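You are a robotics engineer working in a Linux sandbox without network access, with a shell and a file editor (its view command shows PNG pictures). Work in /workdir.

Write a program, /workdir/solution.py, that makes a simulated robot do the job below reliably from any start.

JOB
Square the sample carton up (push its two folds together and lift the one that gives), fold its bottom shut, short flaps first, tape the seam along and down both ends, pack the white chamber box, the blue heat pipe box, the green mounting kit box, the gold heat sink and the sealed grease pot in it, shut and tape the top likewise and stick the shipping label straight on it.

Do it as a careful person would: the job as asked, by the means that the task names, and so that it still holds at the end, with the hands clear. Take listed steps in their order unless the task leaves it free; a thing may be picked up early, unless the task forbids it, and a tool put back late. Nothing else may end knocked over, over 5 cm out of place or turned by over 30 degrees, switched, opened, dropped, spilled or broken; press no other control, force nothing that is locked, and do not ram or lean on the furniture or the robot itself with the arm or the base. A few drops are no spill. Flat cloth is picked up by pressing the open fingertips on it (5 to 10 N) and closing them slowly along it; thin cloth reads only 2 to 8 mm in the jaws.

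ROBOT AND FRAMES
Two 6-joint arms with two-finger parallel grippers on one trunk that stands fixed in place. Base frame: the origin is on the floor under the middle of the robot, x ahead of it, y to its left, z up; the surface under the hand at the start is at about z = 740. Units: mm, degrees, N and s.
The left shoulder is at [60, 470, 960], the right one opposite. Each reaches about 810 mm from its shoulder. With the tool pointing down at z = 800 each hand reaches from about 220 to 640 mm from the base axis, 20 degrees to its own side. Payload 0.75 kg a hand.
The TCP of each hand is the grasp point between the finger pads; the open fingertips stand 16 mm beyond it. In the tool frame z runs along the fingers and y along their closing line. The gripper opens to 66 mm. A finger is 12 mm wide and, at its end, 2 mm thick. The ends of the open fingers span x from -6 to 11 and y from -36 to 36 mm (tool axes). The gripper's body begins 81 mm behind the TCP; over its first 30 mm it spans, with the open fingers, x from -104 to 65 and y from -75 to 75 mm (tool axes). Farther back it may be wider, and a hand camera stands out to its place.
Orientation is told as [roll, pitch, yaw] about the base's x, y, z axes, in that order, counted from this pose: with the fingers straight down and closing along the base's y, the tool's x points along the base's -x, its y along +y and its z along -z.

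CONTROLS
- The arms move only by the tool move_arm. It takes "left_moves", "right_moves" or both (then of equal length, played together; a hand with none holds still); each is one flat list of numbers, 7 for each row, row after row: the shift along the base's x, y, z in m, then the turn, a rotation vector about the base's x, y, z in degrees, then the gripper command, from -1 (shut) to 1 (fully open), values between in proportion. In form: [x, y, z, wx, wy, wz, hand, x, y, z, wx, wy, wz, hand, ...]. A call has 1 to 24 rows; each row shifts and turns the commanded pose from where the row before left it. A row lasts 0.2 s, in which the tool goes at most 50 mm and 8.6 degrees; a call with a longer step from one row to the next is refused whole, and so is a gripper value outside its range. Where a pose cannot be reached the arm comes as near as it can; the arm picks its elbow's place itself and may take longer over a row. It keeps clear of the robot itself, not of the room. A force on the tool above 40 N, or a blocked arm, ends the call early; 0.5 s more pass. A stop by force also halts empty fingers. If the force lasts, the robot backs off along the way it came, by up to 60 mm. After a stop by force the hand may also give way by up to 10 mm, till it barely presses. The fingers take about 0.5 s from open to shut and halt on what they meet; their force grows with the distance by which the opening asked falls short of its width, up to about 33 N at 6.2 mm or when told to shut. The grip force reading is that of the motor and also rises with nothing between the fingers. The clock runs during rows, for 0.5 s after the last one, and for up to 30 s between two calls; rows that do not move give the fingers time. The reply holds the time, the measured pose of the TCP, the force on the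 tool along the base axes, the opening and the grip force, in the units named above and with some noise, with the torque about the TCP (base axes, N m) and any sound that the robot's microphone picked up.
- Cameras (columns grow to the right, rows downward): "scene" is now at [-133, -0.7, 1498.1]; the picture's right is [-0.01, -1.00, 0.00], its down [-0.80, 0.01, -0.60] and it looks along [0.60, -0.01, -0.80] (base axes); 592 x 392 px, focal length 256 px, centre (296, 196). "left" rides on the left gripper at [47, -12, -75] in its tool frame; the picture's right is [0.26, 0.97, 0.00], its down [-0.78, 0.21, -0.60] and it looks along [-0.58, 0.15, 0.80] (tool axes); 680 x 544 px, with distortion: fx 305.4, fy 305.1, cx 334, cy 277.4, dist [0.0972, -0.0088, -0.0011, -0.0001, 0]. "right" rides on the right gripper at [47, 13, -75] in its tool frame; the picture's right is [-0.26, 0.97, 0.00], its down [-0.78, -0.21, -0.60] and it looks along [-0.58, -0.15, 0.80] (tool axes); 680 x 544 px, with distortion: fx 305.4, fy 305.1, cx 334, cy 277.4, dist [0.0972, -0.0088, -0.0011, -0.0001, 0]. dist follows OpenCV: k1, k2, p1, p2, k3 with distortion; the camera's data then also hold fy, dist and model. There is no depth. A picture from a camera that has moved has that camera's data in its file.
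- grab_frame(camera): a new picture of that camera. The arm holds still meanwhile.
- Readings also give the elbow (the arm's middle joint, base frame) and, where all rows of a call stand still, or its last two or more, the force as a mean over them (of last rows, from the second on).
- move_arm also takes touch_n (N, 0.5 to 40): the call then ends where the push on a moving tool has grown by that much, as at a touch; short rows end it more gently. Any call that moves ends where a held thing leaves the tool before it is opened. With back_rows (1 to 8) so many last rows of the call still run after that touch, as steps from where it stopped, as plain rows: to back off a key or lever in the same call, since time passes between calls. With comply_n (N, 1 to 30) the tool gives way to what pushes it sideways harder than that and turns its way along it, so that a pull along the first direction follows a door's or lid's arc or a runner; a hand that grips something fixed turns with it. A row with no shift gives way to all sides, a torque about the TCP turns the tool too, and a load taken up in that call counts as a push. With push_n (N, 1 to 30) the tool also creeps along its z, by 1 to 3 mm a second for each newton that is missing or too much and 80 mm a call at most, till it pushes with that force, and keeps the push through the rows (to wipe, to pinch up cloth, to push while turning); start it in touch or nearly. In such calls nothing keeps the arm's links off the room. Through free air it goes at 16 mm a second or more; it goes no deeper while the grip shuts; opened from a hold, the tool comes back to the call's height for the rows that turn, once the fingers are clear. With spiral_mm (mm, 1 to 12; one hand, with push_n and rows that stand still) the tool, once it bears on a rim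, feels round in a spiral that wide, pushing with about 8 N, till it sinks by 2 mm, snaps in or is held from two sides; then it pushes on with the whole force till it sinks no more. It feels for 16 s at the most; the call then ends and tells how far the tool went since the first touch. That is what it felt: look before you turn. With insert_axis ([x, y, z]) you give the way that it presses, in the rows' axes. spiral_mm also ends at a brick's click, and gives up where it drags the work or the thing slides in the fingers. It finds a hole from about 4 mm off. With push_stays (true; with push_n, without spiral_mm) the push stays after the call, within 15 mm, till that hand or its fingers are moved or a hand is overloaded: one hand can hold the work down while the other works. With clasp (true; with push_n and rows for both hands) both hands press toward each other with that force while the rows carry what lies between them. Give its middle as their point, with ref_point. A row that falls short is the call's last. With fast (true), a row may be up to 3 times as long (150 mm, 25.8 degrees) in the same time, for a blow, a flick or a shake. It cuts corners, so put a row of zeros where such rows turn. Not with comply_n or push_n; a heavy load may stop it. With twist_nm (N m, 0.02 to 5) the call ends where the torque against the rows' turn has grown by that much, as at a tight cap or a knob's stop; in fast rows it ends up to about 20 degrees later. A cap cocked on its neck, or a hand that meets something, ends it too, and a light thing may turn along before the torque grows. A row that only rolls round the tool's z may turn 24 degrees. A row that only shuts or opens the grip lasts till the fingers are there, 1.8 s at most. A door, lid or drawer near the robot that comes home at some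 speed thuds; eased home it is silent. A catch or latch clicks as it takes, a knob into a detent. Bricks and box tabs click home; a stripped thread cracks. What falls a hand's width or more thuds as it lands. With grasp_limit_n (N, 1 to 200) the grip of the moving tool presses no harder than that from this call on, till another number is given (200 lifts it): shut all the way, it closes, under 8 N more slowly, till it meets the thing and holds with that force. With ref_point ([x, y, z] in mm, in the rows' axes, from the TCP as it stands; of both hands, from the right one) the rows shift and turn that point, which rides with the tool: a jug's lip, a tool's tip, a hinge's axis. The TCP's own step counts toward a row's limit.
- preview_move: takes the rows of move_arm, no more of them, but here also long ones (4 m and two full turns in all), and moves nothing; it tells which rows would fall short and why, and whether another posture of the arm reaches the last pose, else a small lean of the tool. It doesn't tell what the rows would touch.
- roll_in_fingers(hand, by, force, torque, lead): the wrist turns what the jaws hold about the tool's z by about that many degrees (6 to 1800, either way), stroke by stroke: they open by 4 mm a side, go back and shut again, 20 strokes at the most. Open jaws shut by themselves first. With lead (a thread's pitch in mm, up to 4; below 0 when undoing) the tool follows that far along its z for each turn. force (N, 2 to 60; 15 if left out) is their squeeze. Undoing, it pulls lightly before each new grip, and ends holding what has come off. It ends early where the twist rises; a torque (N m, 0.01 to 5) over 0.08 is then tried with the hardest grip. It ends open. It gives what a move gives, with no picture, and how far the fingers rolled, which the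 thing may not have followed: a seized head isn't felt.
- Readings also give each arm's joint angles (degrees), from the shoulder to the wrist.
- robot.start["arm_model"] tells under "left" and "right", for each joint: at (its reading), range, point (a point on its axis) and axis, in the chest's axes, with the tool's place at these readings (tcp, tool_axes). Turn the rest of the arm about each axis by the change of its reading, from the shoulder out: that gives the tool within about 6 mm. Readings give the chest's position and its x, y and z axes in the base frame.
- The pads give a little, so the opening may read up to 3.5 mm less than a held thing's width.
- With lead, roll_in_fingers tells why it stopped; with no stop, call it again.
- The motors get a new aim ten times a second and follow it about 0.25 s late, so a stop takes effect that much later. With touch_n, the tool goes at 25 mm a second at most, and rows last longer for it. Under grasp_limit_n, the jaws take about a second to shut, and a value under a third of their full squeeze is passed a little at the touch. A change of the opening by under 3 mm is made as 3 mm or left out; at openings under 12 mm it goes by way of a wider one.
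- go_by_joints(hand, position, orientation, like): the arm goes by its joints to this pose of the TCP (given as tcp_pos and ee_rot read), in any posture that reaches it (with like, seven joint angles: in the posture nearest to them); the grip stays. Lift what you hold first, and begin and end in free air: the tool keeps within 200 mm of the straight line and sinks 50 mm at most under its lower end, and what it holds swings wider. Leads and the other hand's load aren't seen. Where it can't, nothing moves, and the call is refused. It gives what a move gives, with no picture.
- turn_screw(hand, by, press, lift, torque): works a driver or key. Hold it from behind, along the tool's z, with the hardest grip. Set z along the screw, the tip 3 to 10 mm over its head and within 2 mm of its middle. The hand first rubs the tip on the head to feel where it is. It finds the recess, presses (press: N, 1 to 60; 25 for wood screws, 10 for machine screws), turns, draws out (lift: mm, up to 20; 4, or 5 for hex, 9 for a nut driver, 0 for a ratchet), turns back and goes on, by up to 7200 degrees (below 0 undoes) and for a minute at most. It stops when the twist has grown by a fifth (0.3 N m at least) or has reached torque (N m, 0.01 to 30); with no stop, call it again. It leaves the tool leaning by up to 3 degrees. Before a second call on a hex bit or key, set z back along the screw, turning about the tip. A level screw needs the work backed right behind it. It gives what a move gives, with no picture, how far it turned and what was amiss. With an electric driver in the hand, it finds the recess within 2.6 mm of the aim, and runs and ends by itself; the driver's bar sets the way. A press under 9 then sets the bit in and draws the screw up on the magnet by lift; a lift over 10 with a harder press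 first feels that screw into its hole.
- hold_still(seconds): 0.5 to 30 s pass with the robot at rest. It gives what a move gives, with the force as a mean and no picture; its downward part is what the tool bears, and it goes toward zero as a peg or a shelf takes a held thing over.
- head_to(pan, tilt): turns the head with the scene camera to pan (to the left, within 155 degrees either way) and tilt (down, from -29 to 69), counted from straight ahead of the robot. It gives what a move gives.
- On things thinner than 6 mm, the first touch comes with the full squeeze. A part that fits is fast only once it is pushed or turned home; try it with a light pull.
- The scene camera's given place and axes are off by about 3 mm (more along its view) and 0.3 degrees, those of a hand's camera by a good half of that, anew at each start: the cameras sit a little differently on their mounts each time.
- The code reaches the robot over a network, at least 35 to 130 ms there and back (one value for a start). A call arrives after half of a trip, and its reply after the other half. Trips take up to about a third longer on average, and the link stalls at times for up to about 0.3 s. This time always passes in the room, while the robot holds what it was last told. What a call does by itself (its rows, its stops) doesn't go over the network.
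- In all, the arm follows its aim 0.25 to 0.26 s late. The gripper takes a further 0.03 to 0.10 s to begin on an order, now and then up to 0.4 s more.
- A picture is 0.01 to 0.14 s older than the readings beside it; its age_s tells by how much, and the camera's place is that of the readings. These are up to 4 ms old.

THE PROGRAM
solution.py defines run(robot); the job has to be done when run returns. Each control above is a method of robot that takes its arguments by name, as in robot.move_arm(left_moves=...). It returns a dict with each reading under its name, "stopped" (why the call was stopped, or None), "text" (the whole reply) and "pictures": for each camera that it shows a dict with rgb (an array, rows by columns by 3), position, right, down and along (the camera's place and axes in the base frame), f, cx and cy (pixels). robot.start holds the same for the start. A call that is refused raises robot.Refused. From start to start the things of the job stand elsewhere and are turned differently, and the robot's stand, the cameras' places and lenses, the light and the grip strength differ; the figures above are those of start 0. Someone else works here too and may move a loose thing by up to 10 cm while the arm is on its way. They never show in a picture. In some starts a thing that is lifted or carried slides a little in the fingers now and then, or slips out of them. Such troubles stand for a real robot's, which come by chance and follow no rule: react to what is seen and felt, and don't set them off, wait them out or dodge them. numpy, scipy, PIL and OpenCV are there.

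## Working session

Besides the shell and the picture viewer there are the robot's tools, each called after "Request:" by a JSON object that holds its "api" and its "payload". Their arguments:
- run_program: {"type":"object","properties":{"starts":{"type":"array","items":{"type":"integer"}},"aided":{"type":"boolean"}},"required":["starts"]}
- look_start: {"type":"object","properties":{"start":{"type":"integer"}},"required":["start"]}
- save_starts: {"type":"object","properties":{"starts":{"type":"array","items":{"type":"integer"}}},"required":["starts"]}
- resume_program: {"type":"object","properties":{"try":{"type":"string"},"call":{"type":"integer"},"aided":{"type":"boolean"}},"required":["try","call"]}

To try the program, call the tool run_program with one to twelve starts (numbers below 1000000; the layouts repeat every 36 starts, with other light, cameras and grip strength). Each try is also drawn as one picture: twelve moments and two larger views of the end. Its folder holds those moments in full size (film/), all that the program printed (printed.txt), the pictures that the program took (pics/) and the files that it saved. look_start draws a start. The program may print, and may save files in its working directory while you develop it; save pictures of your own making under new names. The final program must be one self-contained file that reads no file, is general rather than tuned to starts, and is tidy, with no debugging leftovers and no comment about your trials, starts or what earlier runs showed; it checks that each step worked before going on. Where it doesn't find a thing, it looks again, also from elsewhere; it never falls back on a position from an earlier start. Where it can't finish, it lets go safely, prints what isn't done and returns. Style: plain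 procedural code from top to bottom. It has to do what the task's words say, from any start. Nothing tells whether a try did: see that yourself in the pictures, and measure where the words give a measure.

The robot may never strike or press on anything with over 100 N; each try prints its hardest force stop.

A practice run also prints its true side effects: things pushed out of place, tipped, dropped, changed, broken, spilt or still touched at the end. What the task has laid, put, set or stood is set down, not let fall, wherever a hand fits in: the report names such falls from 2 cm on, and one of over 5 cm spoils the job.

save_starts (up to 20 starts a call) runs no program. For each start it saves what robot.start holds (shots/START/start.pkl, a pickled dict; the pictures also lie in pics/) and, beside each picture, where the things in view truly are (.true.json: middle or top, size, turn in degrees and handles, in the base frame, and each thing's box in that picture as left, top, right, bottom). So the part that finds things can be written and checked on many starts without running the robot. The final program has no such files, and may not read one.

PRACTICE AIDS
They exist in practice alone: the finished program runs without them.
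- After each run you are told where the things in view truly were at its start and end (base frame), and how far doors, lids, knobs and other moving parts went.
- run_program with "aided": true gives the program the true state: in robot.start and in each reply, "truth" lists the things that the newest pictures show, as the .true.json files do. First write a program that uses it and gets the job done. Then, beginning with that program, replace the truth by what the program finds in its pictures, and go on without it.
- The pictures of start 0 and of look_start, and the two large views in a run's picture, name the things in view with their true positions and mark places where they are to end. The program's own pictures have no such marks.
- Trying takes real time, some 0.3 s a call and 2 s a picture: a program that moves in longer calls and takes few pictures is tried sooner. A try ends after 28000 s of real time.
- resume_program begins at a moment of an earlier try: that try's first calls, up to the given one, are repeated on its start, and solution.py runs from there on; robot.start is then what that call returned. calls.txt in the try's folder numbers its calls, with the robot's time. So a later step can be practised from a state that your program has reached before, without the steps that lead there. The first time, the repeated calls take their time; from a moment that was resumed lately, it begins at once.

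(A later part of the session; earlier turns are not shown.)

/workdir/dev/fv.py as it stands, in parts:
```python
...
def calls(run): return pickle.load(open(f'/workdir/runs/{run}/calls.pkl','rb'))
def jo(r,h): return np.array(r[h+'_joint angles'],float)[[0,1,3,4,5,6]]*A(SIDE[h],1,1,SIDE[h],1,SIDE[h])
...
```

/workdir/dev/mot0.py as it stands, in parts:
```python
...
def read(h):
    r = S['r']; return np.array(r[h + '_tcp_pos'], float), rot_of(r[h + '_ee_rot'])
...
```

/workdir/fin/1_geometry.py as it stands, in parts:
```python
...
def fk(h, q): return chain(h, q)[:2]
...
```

```bash
cd /workdir; cat fin/5_carton.py fin/9_run.py; sed -n 70,110p fin/4_looking.py; awk '$1>=128 && $1<=175' runs/039_start8/log.txt | cut -c1-150;  awk '$1>=115 && $1<=140' runs/039_start28/log.txt | cut -c1-150
```

```text
def between(keys, step=30):
    """States of the carton, in small steps through the given ones."""
    states = keys[:1]
    for a, b in zip(keys, keys[1:]):
        turn = turn_of(b[1] @ a[1].T); n = int(max(np.linalg.norm(b[0] - a[0]) / step, (np.linalg.norm(turn) + abs(b[2] - a[2])) / 6.5)) + 1
        states += [(a[0] + (b[0] - a[0]) * t, turn_by(turn * t) @ a[1], a[2] + (b[2] - a[2]) * t) for t in np.arange(1, n + 1) / n]
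    return states
def carton_near(place, by, turn):
    p, R, _ = S['carton']
    return np.linalg.norm(p[:2] - place[:2]) < by and abs(wrap(yaw_of(R) - place[2])) < turn
def rim_of(carton):
    """Points round the flat carton's edge."""
    spots = [(x, 0, z) for x in range(-205, 206, 41) for z in (-137, 137)] + [(x, 0, z) for x in (-205, 205) for z in (-90, -45, 0, 45, 90)]
    return carton[0] + A(*spots) @ carton[1].T
def drag_way():
    """States of the flat carton on the way to where it is opened that keeps it clearest of the gun and the feeder."""
    start = A(*S['carton'][0][:2], yaw_of(S['carton'][1])); end = S['flat at']; fixed = S['things']['gun'] + S['things']['label'] + S['things']['leaflet']
    ways = [between([lying(*start), lying(*start + (end - start) * A(shift, shift, turn)), lying(*end)], 20) for shift, turn in ((0.5, 0.5), (0.9, 0.3), (0.3, 0.9))]
    return max(ways, key=lambda way: min(25, box_gap(np.array([rim_of(state) for state in way[1:]]), fixed).min()))
def place_flat():
    """Drags the flat carton under two fingertips to where both hands can open it."""
    see_carton(lying)
    if S['carton'][2] > 8 or carton_near(S['flat at'], 14, 4): return
    way = drag_way()
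    def hand(h, state, z, bearing=False): return pressing(h, (state[0] + state[1] @ A(135 * SIDE[h], 0, 0)) * A(1, 1, 0) + (TABLE + 12 + z) * UP, bearing)
    reach(**{h: [hand(h, way[0], 55)] + [hand(h, state, 0, True) for state in way] for h in HANDS})
    go(step=20, wait=1, **{h: hand(h, way[0], 20) for h in HANDS}); settle(*HANDS); top = touch(**{h: hand(h, way[0], 0) for h in HANDS})
    track(20, **{h: [hand(h, state, top[h], True) for state in way + way[-1:]] + [hand(h, way[-1], z) for z in (5, 20, 60)] for h in HANDS})
    see_carton(lying, near=S['flat at'])
    need(carton_near(S['flat at'], 25, 7), 'the flat carton did not come along')
def square_up():
    """The left hand backs one fold while the right pushes the other, lifts it, and bends the walls past square."""
    place_flat(); p, R, start = S['carton']
    if start > 75: return
    e = R[:, 0]; a = np.cross(UP, e); c = p * A(1, 1, 0) + TABLE * UP - 20 * a + 85 * (1 - cos(start)) * e; floor = np.zeros(3)
    def backing(out, z, tilt=18): return at_tip(c - (205 + out) * e + z * UP, leaning(-e, tilt), 50, -3)
    def fork(tip, tilt=25, gap=40):
        axes = frame(-e * sin(tilt) - UP * cos(tilt), x=-a)
        return at_tip(tip + floor, axes, gap, y=np.sign(axes[:, 1] @ e) * gap / 2)
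    def beside(out, z): return fork(c + (205 + out) * e + z * UP)
    def arc(t, up=0, wider=0):
        fold = c + (35 - np.interp(t, (30, 70), (0, 5)) + WIDE * cos(t)) * e + (4 + WIDE * sin(t)) * UP
        press = 3 * (e * sin(t) - UP * cos(t)) - 12 * (e * cos(max(t, 62)) + UP * sin(max(t, 62)))
        squeeze = np.interp(t, (9, 25, 50, 70), (22, 13, 2, 0)) * unit(c - 205 * e - fold)
        tip = fold + press * np.interp(t, (10, 35), (0, 1)) + squeeze + up * UP
        return fork(tip, np.interp(t, (20, 60, 100, 160), (25, 40, 40, np.interp(p[1], (0, 45), (10, 30)))), np.interp(t, (60, 84), (40, 16)) + wider)
    def backed_at(t): return backing(np.interp(t, (30, 50, 88), (-5, -3, 2)), np.interp(t, (30, 88), (4, 13)), np.interp(t, (24, 88), (18, 44)))
    def span():
        (left, L), (right, M) = (fk(h, joints(h)) for h in HANDS)
        return np.linalg.norm(right + M @ A(0, 20 * np.sign(M[:, 1] @ e), 16) - left - 16 * L[:, 2])
    def crack_open():
        reach(right=[beside(14, 70), arc(88), arc(138)], left=[backing(12, 70)]); go(step=20, wait=1, right=beside(14, 22), left=backing(12, 18)); settle(*HANDS)
        floor[2] = 2 + touch(right=beside(14, 2))['right']
        go(step=7, wait=1, right=beside(12, 9), left=backing(12, 2)); S['trim']['right'][2] -= 0.6 * lag('right')[2]
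        for _ in range(4):
            go(step=6, right=beside(-19, 9), left=backing(-5, 3)); miss = lag('right')[2] + 2.5
            if abs(miss) < 2: break
            go(step=7, wait=1, right=beside(12, 9), left=backing(2, 3)); S['trim']['right'][2] -= 0.8 * miss
        flat = span(); track(right=[arc(t) for t in (3.5, 5, 7, 9, 12)]); track(right=[arc(t) for t in (15, 19, 24)])
        track(right=[arc(t) for t in (30, 36)], left=[backed_at(t) for t in (30, 36)])
        if span() < flat - 7: return 36
        track(20, right=[arc(t) for t in (30, 24, 18, 12, 7)] + [beside(-10, 9), beside(14, 10)]); go(left=backing(12, 4))
        raise Trouble('the flat carton did not give')
    if start < 8: start = crack_open()
    else:
        ways = {'right': [shifted(arc(start), v) for v in (45 * e + 45 * UP, 35 * e + 10 * UP, 0)], 'left': [shifted(backed_at(start), v) for v in (60 * UP - 25 * e, 8 * UP - 20 * e, 0)]}
        reach(**ways); track(15, **ways)
    angles = [t for t in (30, 36, 42, 48, 54, 60, 66, 72, 78, 84, 88) if t > start]
    track(right=[arc(t) for t in angles], left=[backed_at(t) for t in angles])
    track(left=[shifted(goal('left'), up * UP - out * e) for out, up in ((8, 3), (18, 14), (35, 40), (60, 80), (85, 120), (110, 160), (140, 190))])
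    track(right=[arc(t) for t in [*np.linspace(88, 139, 10)[1:]] + [139] * 15])
    track(right=[arc(t, 2) for t in np.linspace(139, 104, 7)[1:]] + [arc(t, up, 14) for t, up in ((98, 6), (93, 11), (88, 20), (85, 40), (85, 75))])
    middle = c - 85 * e + 20 * a; note_carton(lying(middle[0], middle[1], yaw_of(R), 90)); see_carton(lying)
    need(75 < S['carton'][2] < 108, 'the carton did not stay open')
def clasp(ways, lifted):
    """Both hands close on the carton (first three poses), carry it to just over the table, land it, and draw off (last three)."""
    reach(**ways); go(wait=1, **{h: way[1] for h, way in ways.items()}); settle(*HANDS)
    go(step=7, wait=1, **{h: way[2] for h, way in ways.items()}); S['aloft'] = True
    track(**{h: way[3:-3] + way[-4:-3] for h, way in ways.items()}); down = land(27, *HANDS); S['aloft'] = False; note_carton(lifted)
    track(**{h: dense([shifted(pose, (3 - down) * UP) for pose in way[-3:]]) for h, way in ways.items()})
def stand_up():
    """Clasps the tube by its short walls and stands it bottom upward."""
    if S['carton'][1][2, 2] < 0.5:
        see_carton(lying); p, R, _ = S['carton']; end = standing(*S['fold at'])
        halfway = A(*(p + end[0])[:2] / 2, TABLE + 182), Rz((yaw_of(R) + S['fold at'][2]) / 2) @ Rx(45), 90
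        way = between([(p, R, 90), (p + 40 * UP, R, 90), halfway] + [standing(*S['fold at'], up=up) for up in (26, 16, 10)])
        def hand(h, carton, off, up=0):
            normal, w = A(SIDE[h], 0, 0), A(0, -0.9, 0.436); axes = carton[1] @ frame(w * sin(6) - normal * cos(6), x=w + 0.5 * normal)
            return at_tip(carton[0] + carton[1] @ (normal * (LONG / 2 + CARD + off) + A(0, 35, 0)) + up * UP, axes, 66, -3)
        clasp({h: [hand(h, way[0], 40, 70), hand(h, way[0], 22)] + [hand(h, state, -9.5) for state in way] + [hand(h, way[-1], *off) for off in ((6, 0), (25, 0), (45, 60))] for h in HANDS}, end)
    see_carton(standing)
def hinge_of(carton, wall):
    """The middle of the hinge of a wall's upper flap, and its axes: along the hinge, inward, and out of the tube."""
    p, R, angle = carton; middle, axes, half = carton_boards(angle)[3 * wall]
    return p + R @ (middle + half[2] * UP), R @ axes
def on_flap(wall, fold, radius, off=0):
    """A point off the outer face of a wall's upper flap when that is folded in so far."""
    hinge, axes = hinge_of(S['carton'], wall); inward, out = axes[:, 1], axes[:, 2]
    return hinge + radius * (out * cos(fold) + inward * sin(fold)) + (CARD / 2 + off) * (out * sin(fold) - inward * cos(fold))
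def long_wall(h): return 1 - int(SIDE[h])
def short_wall(h): return 2 - int(SIDE[h])
def fold_short():
    """Bends both short flaps far down, each in turn a little farther, so that they spring back to level."""
    def hand(h, fold, off=0):
        tip = on_flap(short_wall(h), fold, np.interp(fold, (0, 90, 120, 160), (58, 47, 47, 55)), off)
        return at_tip(tip, leaning(SIDE[h] * S['carton'][1][:, 0], np.interp(fold, (0, 80, 125, 160), (52, 40, 36, 8))), 0, np.interp(fold, (35, 60), (-3, 8)))
    ways = {h: [shifted(hand(h, 0, 25), 50 * UP), hand(h, 0, 25), hand(h, 0, 8)] + [hand(h, fold) for fold in np.linspace(8, 153, 15)] for h in HANDS}
    reach(**ways); track(**{h: dense(way) for h, way in ways.items()}); missed = max(np.linalg.norm(lag(h)) for h in HANDS)
    for by in (-7, 4): go(step=7, **{h: shifted(way[-1], by * S['carton'][1][:, 0]) for h, way in ways.items()}); rest(3.5)
    track(**{h: [hand(h, fold) for fold in np.linspace(153, 75, 7)[1:]] + [backed(hand(h, 75), by) for by in (30, 70)] for h in HANDS})
    see_carton(standing, 0, 88)
    need(missed < 20, 'the short flaps did not go down')
def steer():
    """Takes the standing carton by its long flaps and turns it so that its seam suits the hand that tapes."""
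    see_carton(standing, 0, 88); p, R, angle = S['carton']
    if carton_near(S['tape at'], 15, 5): return
    way = between([S['carton'], (p + 10 * UP, R, angle), standing(*S['tape at'], up=10), standing(*S['tape at'], up=-1)]); ways = {}
    def pinch(h, carton):
        hinge, axes = hinge_of(carton, long_wall(h))
        return hinge + axes @ A(25, 0, FLAP - 11), frame(-axes @ A(sin(42), 0, cos(42)), x=axes[:, 0]), None
    for h in HANDS:
        held = [pinch(h, state) for state in way]
        ways[h] = [shifted(backed(held[0], 15), 42 * UP, 56)] + held + [shifted(held[-1], 48 * UP, 56)]
    reach(**ways); go(step=15, wait=1, **{h: poses[1] for h, poses in ways.items()}); jaws(left=0, right=0)
    track(**{h: poses[2:-1] + poses[-2:-1] for h, poses in ways.items()}); note_carton(way[-1], (0, 0), (88, 88))
    jaws(left=56, right=56); go(step=20, **{h: poses[-1] for h, poses in ways.items()})
    see_carton(standing, 0, 88)
    need(carton_near(S['tape at'], 25, 8), 'the carton did not turn with the hands')
def long_hand(h, fold, off=0, along=0):
    """The hand that pushes its long flap inward."""
    _, R, _ = S['carton']; tip = on_flap(long_wall(h), fold, np.interp(fold, (0, 90), (58, 50)), off) + along * R[:, 0]
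    return at_tip(tip, leaning(-SIDE[h] * R[:, 1], np.interp(fold, (0, 90), (48, 42)) - 8 * SIDE[h]), 0, np.interp(fold, (35, 60), (-3, 8)))
def release_long(posture, along):
    """Holds the long flaps down till their creases have set, lets them rise, and checks that they stay over the short ones."""
    rest(4)
    track(**{h: [long_hand(h, fold, 0, along[h]) for fold in (80, 65, 50, 40)] + [backed(long_hand(h, 40, 0, along[h]), by) for by in (25, 50)] for h in HANDS})
    note_carton(S['carton'], (52, 52), (88, 88))
    need(see_carton(posture, 52, 88).min() > 35, 'the long flaps did not fold')
def fold_long():
    ways = {h: [shifted(long_hand(h, 0, 25), 50 * UP), long_hand(h, 0, 25), long_hand(h, 0, 8)] + [long_hand(h, fold) for fold in np.linspace(8, 97, 10)] for h in HANDS}
    reach(**ways); track(**{h: dense(way) for h, way in ways.items()})
    release_long(standing, {'left': 0, 'right': 0})
def turn_over():
    """Clasps the long walls, turns the carton end over end and stands it on its taped bottom."""
    if S['carton'][0][2] > TABLE + FLAP:
        see_carton(standing, 90, 90); p, R, _ = S['carton']; end = upright(*S['pack at']); low = end[0][2]
        def hand(h, share, z, off=-8.5):
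            normal, w = A(0, -SIDE[h], 0), Ry(210) @ UP; lean = np.interp(share, (0, 1), (-12, 20))
            C = Rz(yaw_of(R) + wrap(S['pack at'][2] - yaw_of(R)) * share) @ Ry(-180 * share); middle = A(*(p + (end[0] - p) * share)[:2], z)
            return at_tip(middle + C @ (normal * (WIDE / 2 + CARD / 2 + off) - 18 * UP), C @ frame(-normal * cos(lean) - w * sin(lean), x=-w), 66, np.interp(share, (0.2, 0.55), (-3, 8)))
        rising = [(0, p[2] + z) for z in (0, 25, 50)] + [(share, TABLE + 200) for share in np.linspace(0.02, 0.9, 21)]
        sinking = [(0.94, low + 125), (0.97, low + 95)] + [(1, low + z) for z in (65, 40, 26, 18)] + [(1, low + 18, 6), (1, low + 23, 25), (1, low + 145, 45)]
        clasp({h: [shifted(hand(h, 0, p[2], 40), 90 * UP), hand(h, 0, p[2], 22)] + [hand(h, *state) for state in rising + sinking] for h in HANDS}, end)
    see_carton(upright)
def fold_out():
    """Bends the long top flaps outward, which makes room for the hands."""
    def hand(h, fold, radius, off=0): return at_tip(on_flap(long_wall(h), fold, radius, -CARD - off), leaning(-SIDE[h] * S['carton'][1][:, 1], 30), 0, 8)
    bent = [(fold, np.interp(fold, (-85, 0), (52, 62)), np.interp(fold, (-35, 0), (0, 14))) for fold in np.linspace(0, -86, 10)]
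    ways = {h: [shifted(hand(h, 0, 64, 30), 55 * UP), hand(h, 0, 64, 30)] + [hand(h, *state) for state in bent] for h in HANDS}
    reach(**ways); track(25, **{h: dense(way) for h, way in ways.items()}); rest(4)
    track(**{h: [hand(h, fold, 55) for fold in (-70, -55, -40)] + [shifted(hand(h, -30, 60), z * UP) for z in (15, 50)] for h in HANDS})
    note_carton(S['carton'], (-46, -46))
    need(see_carton(upright, -46).max() < -25, 'the long flaps did not stay out')
def shut_top():
    """Folds the short flaps, holds both with the left hand's open fingers, and folds the long ones over them."""
    see_carton(upright, -44); p, R, _ = S['carton']; e, a = R[:, 0], R[:, 1]; along = {'left': -25, 'right': 65}
    def short(h, fold, off=0):
        lean = UP - SIDE[h] * 0.42 * a + SIDE[h] * e * np.interp(fold, (0, 70), (0.3, 0.3 if h == 'right' else 0))
        tip = on_flap(short_wall(h), fold, np.interp(fold, (0, 90), (60, 52 if h == 'right' else 62)), off + np.interp(fold, (0, 70), (3, 0)))
        return at_tip(tip - SIDE[h] * 38 * a, frame(-lean, x=-SIDE[h] * a), 0)
    def wedge(x, z, jaw=66): return at_tip(p + R @ A(x, 38, HALF[1] + z), short('left', 90)[1], jaw)
    ways = {h: [shifted(short(h, 0, 22), 55 * UP), short(h, 0, 22)] + [short(h, fold) for fold in np.linspace(0, 105 + 5 * SIDE[h], 12)] for h in HANDS}
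    reach(**ways); track(25, **{h: dense(way) for h, way in ways.items()})
    track(12, left=[wedge(-42, -9, 30)] + [wedge(x, z) for x, z in ((-24, -9), (-10, -12), (0, -15), (0, -22), (0, -22))])
    track(25, right=[shifted(short('right', 90), R @ A(*by)) for by in ((0, 0, 0), (15, -15, 30), (20, -60, 85))])
    for h in ('right', 'left'):
        way = [backed(long_hand(h, -62, 10, along[h]), 70), long_hand(h, -62, 10, along[h])] + [long_hand(h, fold, 0, along[h]) for fold in np.linspace(-52, 94, 14)]
        track(30, **{h: dense([shifted(goal(h), 0, 0), shifted(way[0], 35 * UP), way[0]])}); settle(h); track(30, **{h: dense(way)})
        if h == 'right': track(20, left=[wedge(0, 10), wedge(0, 50, 0), shifted(wedge(0, 90, 0), 40 * a)])
    release_long(upright, along)
def begin(robot):
    S.update(robot=robot, reply=robot.start, things={'leaflet': []}, places={}, packed=[], unsure=set(), doubted=set(), aloft=False, pan=0, sounds=[])
    S.update({key: {} for key in ('aim', 'goal', 'way', 'trim', 'load', 'held')}); S['gun held'] = S['way back'] = None
    S.update(offset={h: np.zeros(6) for h in HANDS}, fix={name: np.zeros(6) for name in HANDS + ('scene',)}, jaw={h: 66.0 for h in HANDS})
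    for h in HANDS: carry(h); take_stock(h)
    S['reply'] = robot.head_to(pan=0, tilt=52)
def let_go():
    """Sets down whatever the hands still hold, opens them and draws them clear."""
    if S['gun held'] is not None and width('right') > 15:
        for h in ('right', 'left'): draw_back(h, 40 * UP)
        park('left'); put_gun()
    if S['way back'] and width(S['way back'][0]) > 15:
        h, way = S['way back']; draw_back(h, 60 * UP); travel(**{h: (solve(h, way[0]), 0)}); set_down(h, way, 66)
    if S['aloft']: land(min(goal(h)[0][2] for h in HANDS) - TABLE - 60, *HANDS)
    S['aloft'] = False; S['gun held'] = S['way back'] = None
    for h in HANDS:
        carry(h); jaws(**{h: min(66, max(S['jaw'][h], width(h) + 14))})
    for h in HANDS: draw_back(h, 15 * UP - 45 * goal(h)[1][:, 2])
    park(*HANDS)
def draw_back(h, by):
    if np.abs(S['goal'][h] - PARKED[h]).max() > 4 and ik(h, shifted(goal(h), by), np.sign(S['goal'][h][4])) is not None: go(step=12, **{h: shifted(goal(h), by)})
STEPS = ((survey, 3, 'finding the things'), (clear_table, 6, 'clearing the table'), (square_up, 6, 'squaring the carton up'), (stand_up, 2, 'standing it bottom upward'), (fold_short, 2, 'folding the short bottom flaps'), (steer, 3, 'turning it for the tape'), (fold_long, 2, 'folding the long bottom flaps'), (tape_bottom, 3, 'taping the bottom'), (turn_over, 2, 'turning the carton over'), (fold_out, 2, 'opening its top'), (pack, 8, 'packing the goods'), (shut_top, 2, 'shutting the top'), (tape_top, 3, 'taping the top'), (stick_label, 2, 'sticking the label on'))
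def succeeds(step, tries):
    """Does a step; after a failure it lets go and begins it anew."""
    for _ in range(tries):
        try:
            step(); return True
        except (Trouble, S['robot'].Refused) as trouble: print(f'{step.__name__}: {trouble}')
        try: let_go()
        except (Trouble, S['robot'].Refused) as trouble: print(f'letting go: {trouble}')
    return False
def run(robot):
    begin(robot)
    for n, (step, tries, _) in enumerate(STEPS):
        if not succeeds(step, tries):
            print('Not done: ' + '; '.join(words for _, _, words in STEPS[n:]) + '.'); return
    park(*HANDS); print('The carton is packed, taped and labelled.')
    for name in names: forget(name)
    for n, (h, eye, target) in enumerate(LOOKOUTS):
        cams = cams + view(h, eye, (*target, TABLE))
        for name in list(missing) if n + 1 >= least else ():
            place, score = locate(cams, name, screens(name))
            if score > {'white': 0.85, 'pot': 0.85, 'gun': 0.45}.get(name, 0.6): note(name, place); missing.remove(name)
        if not missing: return
    raise Trouble('not found: ' + ', '.join(missing))
def close_look(h, name):
    """Measures a thing anew with the hand that hovers over it; if it is not there any more it is forgotten."""
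    place, score = locate([look(h)], name, screens(name), S['places'][name], 36)
    if score < {'gun': 0.18, 'label': 0.3}.get(name, 0.4): forget(name); raise Trouble(f'the {name} is not where it was')
    note(name, place)
def see_carton(posture, long=0, short=0, near=None):
    """Looks where the carton is now and how far its long flaps are folded, which it tells."""
    near = A(*S['carton'][0][:2], yaw_of(S['carton'][1])) if near is None else near
    angles = (2, 20, 40, 60, 90, 110) if posture is lying else (90,)
    for pan in (0, 8, -8, 0):
        if pan != S['pan']: S['reply'] = S['robot'].head_to(pan=pan, tilt=52); S['pan'] = pan
        scene = overview(); x, share = max((find_carton(scene, posture, near, angles, fold, short) for fold in np.atleast_1d(long)), key=lambda fit: fit[1])
        if share > 0.55: break
    need(share > 0.55, 'the carton does not look as it should')
    note_carton(posture(*x[:3], max(x[3], 2)), x[4:], (short, short))
    return x[4:]
def survey():
    """Sets the cameras right and finds everything on the table."""
    scene = overview(); S['things']['leaflet'] = find_leaflet(scene); flat = find_flat(scene)
    for pan in (12, -12):
        if flat is None: S['reply'] = S['robot'].head_to(pan=pan, tilt=58); S['pan'] = pan; scene = look('scene'); flat = find_flat(scene)
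    need(flat is not None, 'the flat carton was not found')
    note_carton(lying(*flat)); calibrate(scene, flat); before = S['carton'][0]; see_carton(lying)
    need(np.linalg.norm(S['carton'][0] - before) < 6, 'the carton was moved while the cameras were set')
    scene = look('scene'); S['things']['leaflet'] = find_leaflet(scene); S['near edge'], S['left edge'] = find_table(scene)
    seek(('gun', 'label', 'blue', 'green', 'white', 'gold', 'pot'), [scene], least=5)
    S['gun home'] = S['places']['gun']; x = max(345, S['near edge'] + 105)
    y = np.clip(S['places']['gun'][1] + 370, -120, 40); S['flat at'] = A(x + 5, y, -90); S['fold at'] = A(x + 5, max(y, 0), -90)
    S['tape at'] = A(x, -50, -25); S['pack at'] = A(x - 5, 10, -25)
134 touch [1]
135 STOP stopped in row 4 (left hand): the force on the tool passed its limit at 40  crack_open<square_up<_run_code
137 STOP stopped in row 4 (left hand): the force on the tool passed its limit at 42  crack_open<square_up<_run_code
138 STOP stopped in row 4 (left hand): the force on the tool passed its limit at 40  crack_open<square_up<_run_code
138 TROUBLE stopped in row 4 (left hand): the force on the tool passed its limit at 40 N (the readings are from after the stop); the commanded pose is
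139 STOP stopped in row 1 (left hand): the force on the tool passed its limit at 40  jaws<let_go<_run_code
147 carton [356 -4 -92 2] [0 -1] 0.99 err [-1 0 0] 0 [0 0 0 -0]
153 touch [1]
155 STOP stopped in row 6 (left hand): the force on the tool passed its limit at 40  crack_open<square_up<_run_code
156 STOP stopped in row 3 (left hand): the force on the tool passed its limit at 40  crack_open<square_up<_run_code
156 TROUBLE stopped in row 3 (left hand): the force on the tool passed its limit at 40 N (the readings are from after the stop); the commanded pose is
164 carton [355 7 -92 2] [1 -1] 1.01 err [-2 0 0] 0 [0.1 0 0 -0]
170 touch [2 1.5]
173 carton [356 -7 -90 2] [0 0] 0.98 err [-1 0 0] 0 [0.1 0 0 -0]
115 carton [361 -125 -92 2] [0 -1] 0.98 err [2 1 0] 0 [0 0 0 -0]
122 STOP stopped in row 2 (right hand): the force on the tool passed its limit at 40 touch<crack_open<square_up
123 STOP stopped in row 2 (right hand): the force on the tool passed its limit at 45 touch<crack_open<square_up
123 TROUBLE stopped in row 2 (right hand): the force on the tool passed its limit at 45 N (the readings are from after the stop); the commanded pose i
130 carton [361 -125 -92 2] [0 -1] 0.99 err [2 1 0] 0 [0 0 0 -0]
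136 touch [0.4]
```

```bash
cd /workdir; cat > /tmp/a.py <<'E'
exec(open('/workdir/dev/fv.py').read())
def show(run,a,b):
    C=calls(run)
    for i in range(a,b+1):
        name,kw,r,st,who=C[i-1]
        if name=='grab_frame': continue
        T={t['name']:t for t in r.get('truth',[])}; w=[t.get('now') for n,t in T.items() if 'left wall' in n]
        print(i,len(kw.get('left_moves',kw.get('right_moves',[])))//7,'L',r['left_tcp_pos'],r['left_force'],np.round(fk('left',st['goal']['left'])[0]),'R',r['right_tcp_pos'],r['right_force'],w,who[:12], (r['stopped'] or '')[11:30])
show('039_start8',130,138); show('039_start8',153,156); show('039_start8',176,190); print(); show('039_start28',118,123); show('039_start28',133,140)
E
python3 /tmp/a.py | sed 's/\.0\b//g; s/, / /g'; grep -c "crack_open" runs/03[4689]_start*/log.txt | grep -v ":0"
```

```text
130 3 L [334.3 215 767.3] [0.7 -0.9 4.8] [339. 214. 772.] R [331.6 -219.5 768.9] [1.7 0.6 4.1] [2] touch<crack_ 
131 2 L [334.2 215.2 767.1] [2 -0.3 4] [339. 214. 772.] R [331.3 -219.8 766] [1.1 1.4 3.6] [2] touch<crack_ 
132 2 L [334.1 215.3 767] [0.1 0.2 4] [339. 214. 772.] R [330.5 -220.6 762.4] [-0.8 -1 3.7] [2] touch<crack_ 
133 2 L [334 215.4 766.8] [-0.2 -0.2 3] [339. 214. 772.] R [331 -220.6 761.5] [-5.8 -6.7 15.3] [2] touch<crack_ 
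134 2 L [333.6 215.6 766.8] [0.6 0 4.6] [339. 214. 772.] R [331.4 -220.5 761.4] [-20.3 -17.8 28.8] [2] touch<crack_ 
135 4 L [333.8 216.8 757.3] [-4 2.8 9.2] [339. 214. 756.] R [337.2 -216.5 773.9] [3.9 1.7 0.6] [2] crack_open<s row 4 (left hand): 
136 2 L [334.4 216.5 757.1] [-10.6 15.2 30.2] [339. 214. 756.] R [330.5 -217.5 768.2] [2.4 -0.6 4] [2] crack_open<s 
137 6 L [334 216.4 757.3] [-2.6 2.9 10.3] [339. 197. 757.] R [332.7 -206.8 768.7] [3.4 2.6 -1.7] [2] crack_open<s row 4 (left hand): 
138 4 L [335.8 214.2 757.4] [-3.1 4.2 8.6] [339. 197. 757.] R [332.4 -199.7 767.1] [4.1 3.4 -3.8] [2] crack_open<s row 4 (left hand): 
153 2 L [338.7 222 768.6] [1.2 -0.1 3.3] [343. 222. 772.] R [328.4 -212.9 761.4] [-8 -7.7 19.6] [2] touch<crack_ 
154 4 L [339.2 222.8 757.1] [-13 9.1 16.2] [343. 222. 756.] R [334.1 -208.7 772.1] [0.1 -0.9 -6.1] [2] crack_open<s 
155 6 L [340.1 221.1 757.1] [-2.5 2.2 8] [342. 205. 757.] R [334.8 -190.7 768.7] [4.2 3.3 -1] [2] crack_open<s row 6 (left hand): 
156 3 L [342.6 217.2 757] [-1.2 1.1 6.5] [342. 205. 757.] R [331.9 -184.9 767.6] [2.4 -0.8 1.5] [2] crack_open<s row 3 (left hand): 
176 3 L [331.8 218.4 769.6] [1.5 -0.8 3.2] [335. 218. 772.] R [335.1 -214.6 768.3] [1.9 1 4] [2] touch<crack_ 
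177 2 L [331.6 218.6 769.4] [0.8 -0.3 3.9] [335. 218. 772.] R [335 -214.6 765.2] [1.6 -0.2 3] [2] touch<crack_ 
178 2 L [331.5 218.8 769.2] [0.6 -0.3 3.2] [335. 218. 772.] R [334.4 -215.1 762.4] [1.7 0.8 4.4] [2] touch<crack_ 
179 2 L [331.6 219.2 769.3] [0.2 -0.6 3.1] [335. 218. 772.] R [334.3 -215.3 761.5] [-4.1 -7.2 17.9] [2] touch<crack_ 
180 4 L [332.1 218.7 757] [-16.2 15.3 20.9] [335. 218. 756.] R [338 -211.1 772.2] [-1.6 -0.4 -5.9] [2] crack_open<s 
181 6 L [338.4 211.9 757] [-7.4 23 15.8] [335. 201. 757.] R [341.5 -190.1 767.3] [-7.1 -19 8.6] [2] crack_open<s 
182 5 L [338.9 211.6 756.8] [-8.5 24.2 18.2] [335. 201. 757.] R [344.3 -187.6 791.3] [-0.3 -17.1 -6.9] [9.9] crack_open<s 
183 3 L [338.9 211.6 756.8] [-8.6 24.9 17.9] [335. 201. 757.] R [344.9 -181.3 820.9] [-2.8 -15.5 -2.1] [20.3] crack_open<s 
184 2 L [338.5 212.8 757.1] [7.2 10.8 0.4] [335. 202. 759.] R [347.7 -167.4 854] [-1.2 -20.6 6.2] [32.9] crack_open<s 
185 9 L [334.1 216.6 758.9] [2.7 1.9 2.2] [335. 213. 762.] R [343.8 -46.9 926.7] [-1.1 -7.5 8.9] [89.2] square_up<_r 
186 8 L [331.2 354.8 950.8] [-0.6 0.2 -7.1] [334. 353. 952.] R [343.9 -45.7 927] [-1.7 -6.8 9.9] [87.6] square_up<_r 
187 24 L [332 356.5 953.4] [0.5 -1.5 -5.1] [334. 353. 952.] R [342 88.3 881.9] [-6 -13 10.4] [135] square_up<_r 
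188 11 L [332.3 356.8 954.1] [1.3 -0.2 -3.7] [334. 353. 952.] R [342.4 -49 996.1] [0 1.2 -4.7] [85.1] square_up<_r 
189 16 L [322.2 378.3 1060.9] [0.9 1 -7.5] [ 322.  375. 1064.] R [324.5 -373 1058.7] [6.2 3.7 2.3] [84.3] travel<park< 

118 3 L [342.1 102.2 770.9] [1.9 -2.6 3] [348. 100. 772.] R [336.3 -332.7 773.3] [-1.4 0.2 3.7] [2] touch<crack_ 
119 2 L [341.8 102.3 770.6] [1.6 -1.5 2.5] [348. 100. 772.] R [336.9 -332.8 770.5] [0.5 1.4 3.8] [2] touch<crack_ 
120 2 L [341.7 102.5 770.4] [-0.5 -1.8 2.7] [348. 100. 772.] R [336.1 -333.6 766.3] [-3.6 0.6 4.6] [2] touch<crack_ 
121 2 L [341.7 102.7 770.1] [1.4 -1 3.4] [348. 100. 772.] R [336.5 -333.7 766] [-18.7 -9.1 21.9] [2] touch<crack_ 
122 2 L [341.8 102.6 769.9] [1.3 -0.3 0] [348. 100. 772.] R [336.5 -333.9 766.1] [1.4 -4.1 6.9] [2] touch<crack_ row 2 (right hand):
123 2 L [341.8 102.7 769.9] [0.9 -0.6 0.8] [348. 100. 772.] R [336.6 -333.8 766.2] [0.5 -3.1 7.3] [2] touch<crack_ row 2 (right hand):
133 3 L [341.7 103 775.1] [-0.8 2 3.2] [348. 100. 772.] R [337.5 -330.7 772.8] [2 -0.5 2.9] [2] touch<crack_ 
134 2 L [341.6 103 774.9] [-0.6 1.8 3.7] [348. 100. 772.] R [336.5 -331 769.4] [1.3 0.2 4.1] [2] touch<crack_ 
135 2 L [341.5 103 774.9] [-0.8 1.9 3.2] [348. 100. 772.] R [336.2 -331.1 766.6] [-0.2 0.8 6.3] [2] touch<crack_ 
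136 2 L [341.5 103 774.8] [-0.2 1.5 3.1] [348. 100. 772.] R [336.6 -331 766.4] [-14.7 -7 18] [2] touch<crack_ 
137 4 L [345.2 98.2 759.4] [-7.4 8.5 8.7] [348. 100. 756.] R [340.5 -327.1 777] [-1.6 -1.1 -6.6] [2] crack_open<s 
138 6 L [349.1 93.7 759.2] [-11.6 26.5 16.3] [348.  83. 757.] R [344 -311.1 772.4] [-10.4 -23.6 11.6] [2] crack_open<s 
139 5 L [349.1 93.8 759.2] [-9.7 27 18] [348.  83. 757.] R [343.8 -307.6 797.5] [-1.9 -24.5 -5.6] [10.3] crack_open<s 
140 3 L [349.2 93.9 759.1] [-12.8 28.6 16.9] [348.  83. 757.] R [345.3 -300.6 828.2] [-5.4 -22.1 0.4] [20.7] crack_open<s 
runs/038_start8/log.txt:3
runs/039_start28/log.txt:3
runs/039_start8/log.txt:7
```

```bash
cd /workdir; cat > /tmp/a.py <<'E'
exec(open('/workdir/dev/fv.py').read())
def show(run,a,b):
    C=calls(run)
    for i in range(a,b+1):
        name,kw,r,st,who=C[i-1]
        if name=='grab_frame': continue
        print(i,len(kw.get('left_moves',kw.get('right_moves',[])))//7,r['right_tcp_pos'],r['right_force'],round(np.linalg.norm(r['right_force'])),np.round(jo(r,'right')),'L',r['left_force'], (r['stopped'] or '')[11:17])
show('039_start8',434,446); print(); show('039_start29',392,399); print(); show('039_start30',379,392); print(); show('039_start18',419,426)
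E
python3 /tmp/a.py | sed 's/\.0\b//g; s/, / /g; s/\. / /g'; python3 dev/gl.py 039_start8 436 462 | cut -c1-110
```

```text
436 12 [617.9 -67.9 894] [17.2 6.8 -15.8] 24 [ 24  60  65 -58 -58  82.] L [-6.1 5.4 25.8] 
437 3 [602.9 -59 878.9] [25.2 12.4 -23.3] 36 [ 25  60  68 -56 -58  80.] L [-5.1 4.5 26] 
438 2 [601.4 -60.1 875.9] [-4.3 -2.2 1.5] 5 [ 25  60  69 -56 -59  80.] L [-0.9 2.5 3.6] row 2 
439 6 [601.5 -62.1 899.5] [13.9 5.5 -12.4] 19 [ 25  58  70 -55 -59  78.] L [-1.4 2.3 4.4] 
440 2 [596.5 -58.6 902.1] [13.6 7.4 -13.3] 20 [ 26  57  71 -55 -59  78.] L [-1.6 1.8 3.1] 
441 2 [592.5 -57.8 902.8] [14.2 7.5 -11.6] 20 [ 26  56  73 -54 -59  77.] L [-0.2 2.4 2.4] 
442 2 [590.8 -59 905.7] [14.5 6.9 -12.4] 20 [ 26  56  74 -54 -59  76.] L [-0.6 2.5 3.9] 
443 2 [588.1 -58.5 909] [14.7 4.2 -12.5] 20 [ 26  55  75 -53 -59  75.] L [-1.6 2 3.3] 
444 2 [591.8 -60.7 906.5] [13.9 3.3 -12.8] 19 [ 26  54  75 -52 -58  80.] L [-2.1 2.3 4.5] 
445 3 [593.7 -62.5 904.8] [17.4 4.4 -11.6] 21 [ 26  54  76 -52 -57  85.] L [-2.8 1.2 4.5] 
446 2 [593.7 -62.7 904.9] [15.2 4.1 -11.7] 20 [ 26  54  76 -52 -57  85.] L [-1.6 2.7 3.9] 

392 12 [637.5 -89.2 901.4] [12.7 5.1 -12.7] 19 [ 22  59  65 -58 -56  84.] L [-3.9 5.4 25.1] 
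393 3 [624.6 -80.9 892] [22.5 9.9 -18.6] 31 [ 23  58  69 -56 -56  82.] L [-3.7 5.1 25.2] 
394 2 [620 -79.7 886.2] [24.6 11.7 -21.3] 35 [ 23  58  70 -55 -56  81.] L [-4.1 5.2 26.5] 
395 2 [616.5 -80.2 879.6] [28.9 11.7 -24.7] 40 [ 24  58  71 -55 -56  80.] L [-4.2 4.6 25.2] 
396 2 [614.3 -81.4 875.1] [-10.4 -5.8 0.3] 12 [ 24  58  72 -55 -56  80.] L [-2.1 2.1 5.1] row 2 
397 7 [614.5 -77.5 904.5] [15.5 7 -12] 21 [ 24  56  72 -53 -56  79.] L [-1.3 2.5 4.7] 
398 2 [611.8 -77.9 907.1] [10.8 4.5 -12] 17 [ 24  55  74 -53 -56  78.] L [-1.2 2.5 3.3] 
399 2 [609.9 -79.2 909.8] [16.7 6.5 -13.1] 22 [ 24  54  75 -53 -56  78.] L [-1.7 1.6 4.2] 

379 13 [634 -54.8 886] [19.4 8.2 -14.3] 25 [ 24  66  55 -62 -55  87.] L [-5.1 5.9 23.5] 
380 3 [622.1 -55.1 865.5] [-3.5 -1.7 1.9] 4 [ 24  66  59 -61 -56  86.] L [-2.6 4.2 5.5] row 3 
381 6 [619.3 -53.1 866.4] [20 9 -17.8] 28 [ 25  65  60 -60 -56  84.] L [-3.5 3.3 4.5] 
382 2 [615.6 -52.5 866.2] [26.8 11.9 -19.9] 35 [ 25  64  61 -59 -56  83.] L [-1.6 3 3.5] 
383 2 [612.3 -51.7 866.3] [27.7 12.7 -20.7] 37 [ 25  64  63 -58 -56  82.] L [-1.6 2.7 4] 
384 2 [611.1 -53.9 867] [-2.7 -1.5 -0.2] 3 [ 25  63  64 -57 -56  81.] L [-1.8 2.8 3.6] row 2 
385 7 [609.2 -52.4 869.6] [16 6.9 -20.4] 27 [ 26  63  64 -58 -56  81.] L [-1.9 2.9 3.8] 
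386 2 [609.1 -54.8 869.1] [-11.7 -6.3 2.3] 13 [ 25  62  65 -57 -57  80.] L [-1.5 3.1 3.4] row 2 
387 7 [607.3 -52.9 871] [23.3 8.9 -21.2] 33 [ 26  62  65 -57 -57  80.] L [-2.5 3.7 3.4] 
388 2 [610.6 -56.7 867.2] [29.5 9.4 -22] 38 [ 25  62  66 -56 -56  84.] L [-1.7 1.9 4.1] 
389 3 [612.5 -58.3 867.3] [26.9 9.1 -20.9] 35 [ 25  61  67 -56 -54  90.] L [-0.5 1.9 4.7] 
390 2 [612.4 -58.4 867.4] [25.2 8.2 -20.3] 33 [ 25  61  67 -56 -54  90.] L [-2.2 3 3.8] 
391 2 [612.3 -59.5 867.5] [-3 -2.3 -1] 4 [ 25  61  67 -56 -54  90.] L [-2.5 3.4 2.8] row 2 
392 8 [610.9 -53.4 896.5] [3.2 -2.3 -10.7] 11 [ 26  58  67 -57 -54  92.] L [-3 2.1 3.7] 

419 11 [600.5 -74.5 905.8] [13.1 5.9 -12.8] 19 [ 23  56  70 -62 -60  78.] L [-5.5 5.2 27.4] 
420 3 [588.9 -67.5 913.2] [14.3 6.7 -11.5] 20 [ 24  54  73 -60 -60  76.] L [-4.8 4.2 27.2] 
421 2 [586.1 -66.5 916.1] [13.7 5.7 -12.7] 20 [ 24  54  74 -59 -60  76.] L [-4.4 5.2 27.2] 
422 2 [581.7 -64.5 919.3] [13.4 7.5 -12.1] 20 [ 25  53  75 -59 -60  75.] L [-5.1 6.1 27.7] 
423 2 [578.3 -64.4 921.6] [13.5 4.9 -10.9] 18 [ 25  52  77 -58 -60  74.] L [-5.1 5.6 28.3] 
424 2 [576.6 -64.3 924.3] [12.9 5.5 -10.8] 18 [ 25  51  77 -58 -60  74.] L [-5.6 5.4 26.2] 
425 2 [574.6 -65 926.9] [14.6 5.2 -10.4] 19 [ 25  51  78 -58 -60  73.] L [-5.4 6.1 27.4] 
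426 4 [576.9 -67.2 924.7] [2 -2.3 0.5] 3 [ 25  51  79 -57 -60  75.] L [-5.5 6.7 27.4] 
436 cmd [158 -8 -62] 128 bel [155 -16 -79] 128 true [157 -4 -74] 130 piv 1 y1 t93 c[4 -1] T -0.13 21.7 
437 cmd [144 -9 -64] 128 bel [136 -15 -91] 130 true [138 -5 -87] 131 piv -1 y2 t92 c[4 -1] T -0.16 21.7 
438 cmd [140 -8 -62] 128 bel [132 -15 -92] 131 true [135 -3 -88] 131 piv -0 y2 t92 c[4 -1] T 0.03 21.7 
439 cmd [140 -8 -62] 128 bel [138 -14 -76] 128 true [140 -3 -70] 129 piv 1 y0 t93 c[4 -1] T -0.15 21.7 
440 cmd [136 -8 -60] 128 bel [133 -13 -73] 128 true [135 -3 -68] 129 piv -0 y1 t93 c[4 -1] T -0.11 21.7 
441 cmd [132 -8 -57] 128 bel [129 -13 -73] 128 true [131 -2 -67] 129 piv 1 y1 t93 c[4 -1] T -0.17 21.7 
442 cmd [128 -9 -55] 128 bel [128 -14 -71] 128 true [131 -2 -66] 128 piv 1 y0 t93 c[4 -1] T -0.31 21.7 
443 cmd [124 -8 -53] 128 bel [127 -14 -68] 127 true [131 -2 -67] 127 piv 1 y0 t93 c[4 -1] T -0.41 21.7 
444 cmd [109 -9 -38] 135 bel [118 -14 -57] 133 true [131 -2 -66] 128 piv 2 y-1 t93 c[4 -1] T -0.80 22.4  rip
445 cmd [96 -8 -22] 141 bel [109 -13 -41] 138 true [130 -2 -66] 129 piv 2 y-3 t92 c[4 -1] T -1.03 23.9 
446 cmd [96 -8 -22] 141 bel [109 -13 -41] 139 true [131 -4 -66] 129 piv 1 y-3 t92 c[4 -1] T -1.00 23.9 
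447 cmd [96 -9 -12] 141 bel [107 -15 -34] 139 true [131 -4 -62] 128 piv 2 y-2 t92 c[4 -1] T -0.94 24.3 
448 cmd [96 -8 -2] 141 bel [106 -15 -25] 139 true [132 -3 -55] 128 piv 2 y-2 t92 c[4 -1] T -0.95 24.3  rip
449 cmd [96 -8 8] 141 bel [106 -15 -16] 139 true [132 -3 -46] 128 piv 2 y-2 t92 c[4 -1] T -0.91 24.3  snap, ri
450 cmd [96 -9 19] 141 bel [106 -15 -4] 139 true [132 -3 -35] 128 piv 2 y-2 t92 c[4 -1] T -0.95 24.3  rip
451 cmd [96 -8 29] 141 bel [105 -16 4] 139 true [131 -3 -25] 128 piv 2 y-2 t91 c[4 -1] T -0.79 24.3 
452 cmd [93 -8 40] 143 bel [105 -15 16] 140 true [131 -3 -17] 128 piv 2 y-2 t91 c[4 -1] T -0.93 24.7  rip
453 cmd [93 -8 44] 143 bel [104 -15 19] 140 true [131 -3 -14] 128 piv 2 y-2 t91 c[4 -1] T -0.99 24.7 
454 cmd [93 -8 48] 143 bel [104 -15 22] 140 true [131 -3 -10] 128 piv 2 y-2 t91 c[4 -1] T -0.98 24.7 
455 cmd [93 -8 52] 143 bel [104 -14 30] 141 true [132 -2 -5] 128 piv 2 y-3 t92 c[4 -1] T -0.80 25.1 
456 cmd [93 -8 56] 143 bel [100 -13 42] 142 true [128 0 6] 129 piv 2 y-4 t92 c[4 -1] T -0.48 25.1 
457 cmd [93 -9 60] 143 bel [100 -13 42] 142 true [127 0 6] 129 piv 2 y-3 t92 c[4 -1] T -0.54 25.1 
458 cmd [93 -8 64] 143 bel [99 -13 46] 142 true [127 0 11] 129 piv 2 y-3 t92 c[4 -1] T -0.50 25.1 
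459 cmd [93 -8 68] 143 bel [91 -11 56] 143 true [117 6 20] 131 piv 2 y-2 t92 c[4 -1] T -0.08 25.1 
460 cmd [84 -8 78] 139 bel [82 -12 62] 140 true [109 4 28] 128 piv 2 y-3 t92 c[4 -1] T -0.15 24.7 
461 cmd [78 -9 69] 121 bel [76 -15 52] 122 true [94 10 39] 116 piv 4 y-9 t94 c[4 -1] T -0.10 23.2 
```

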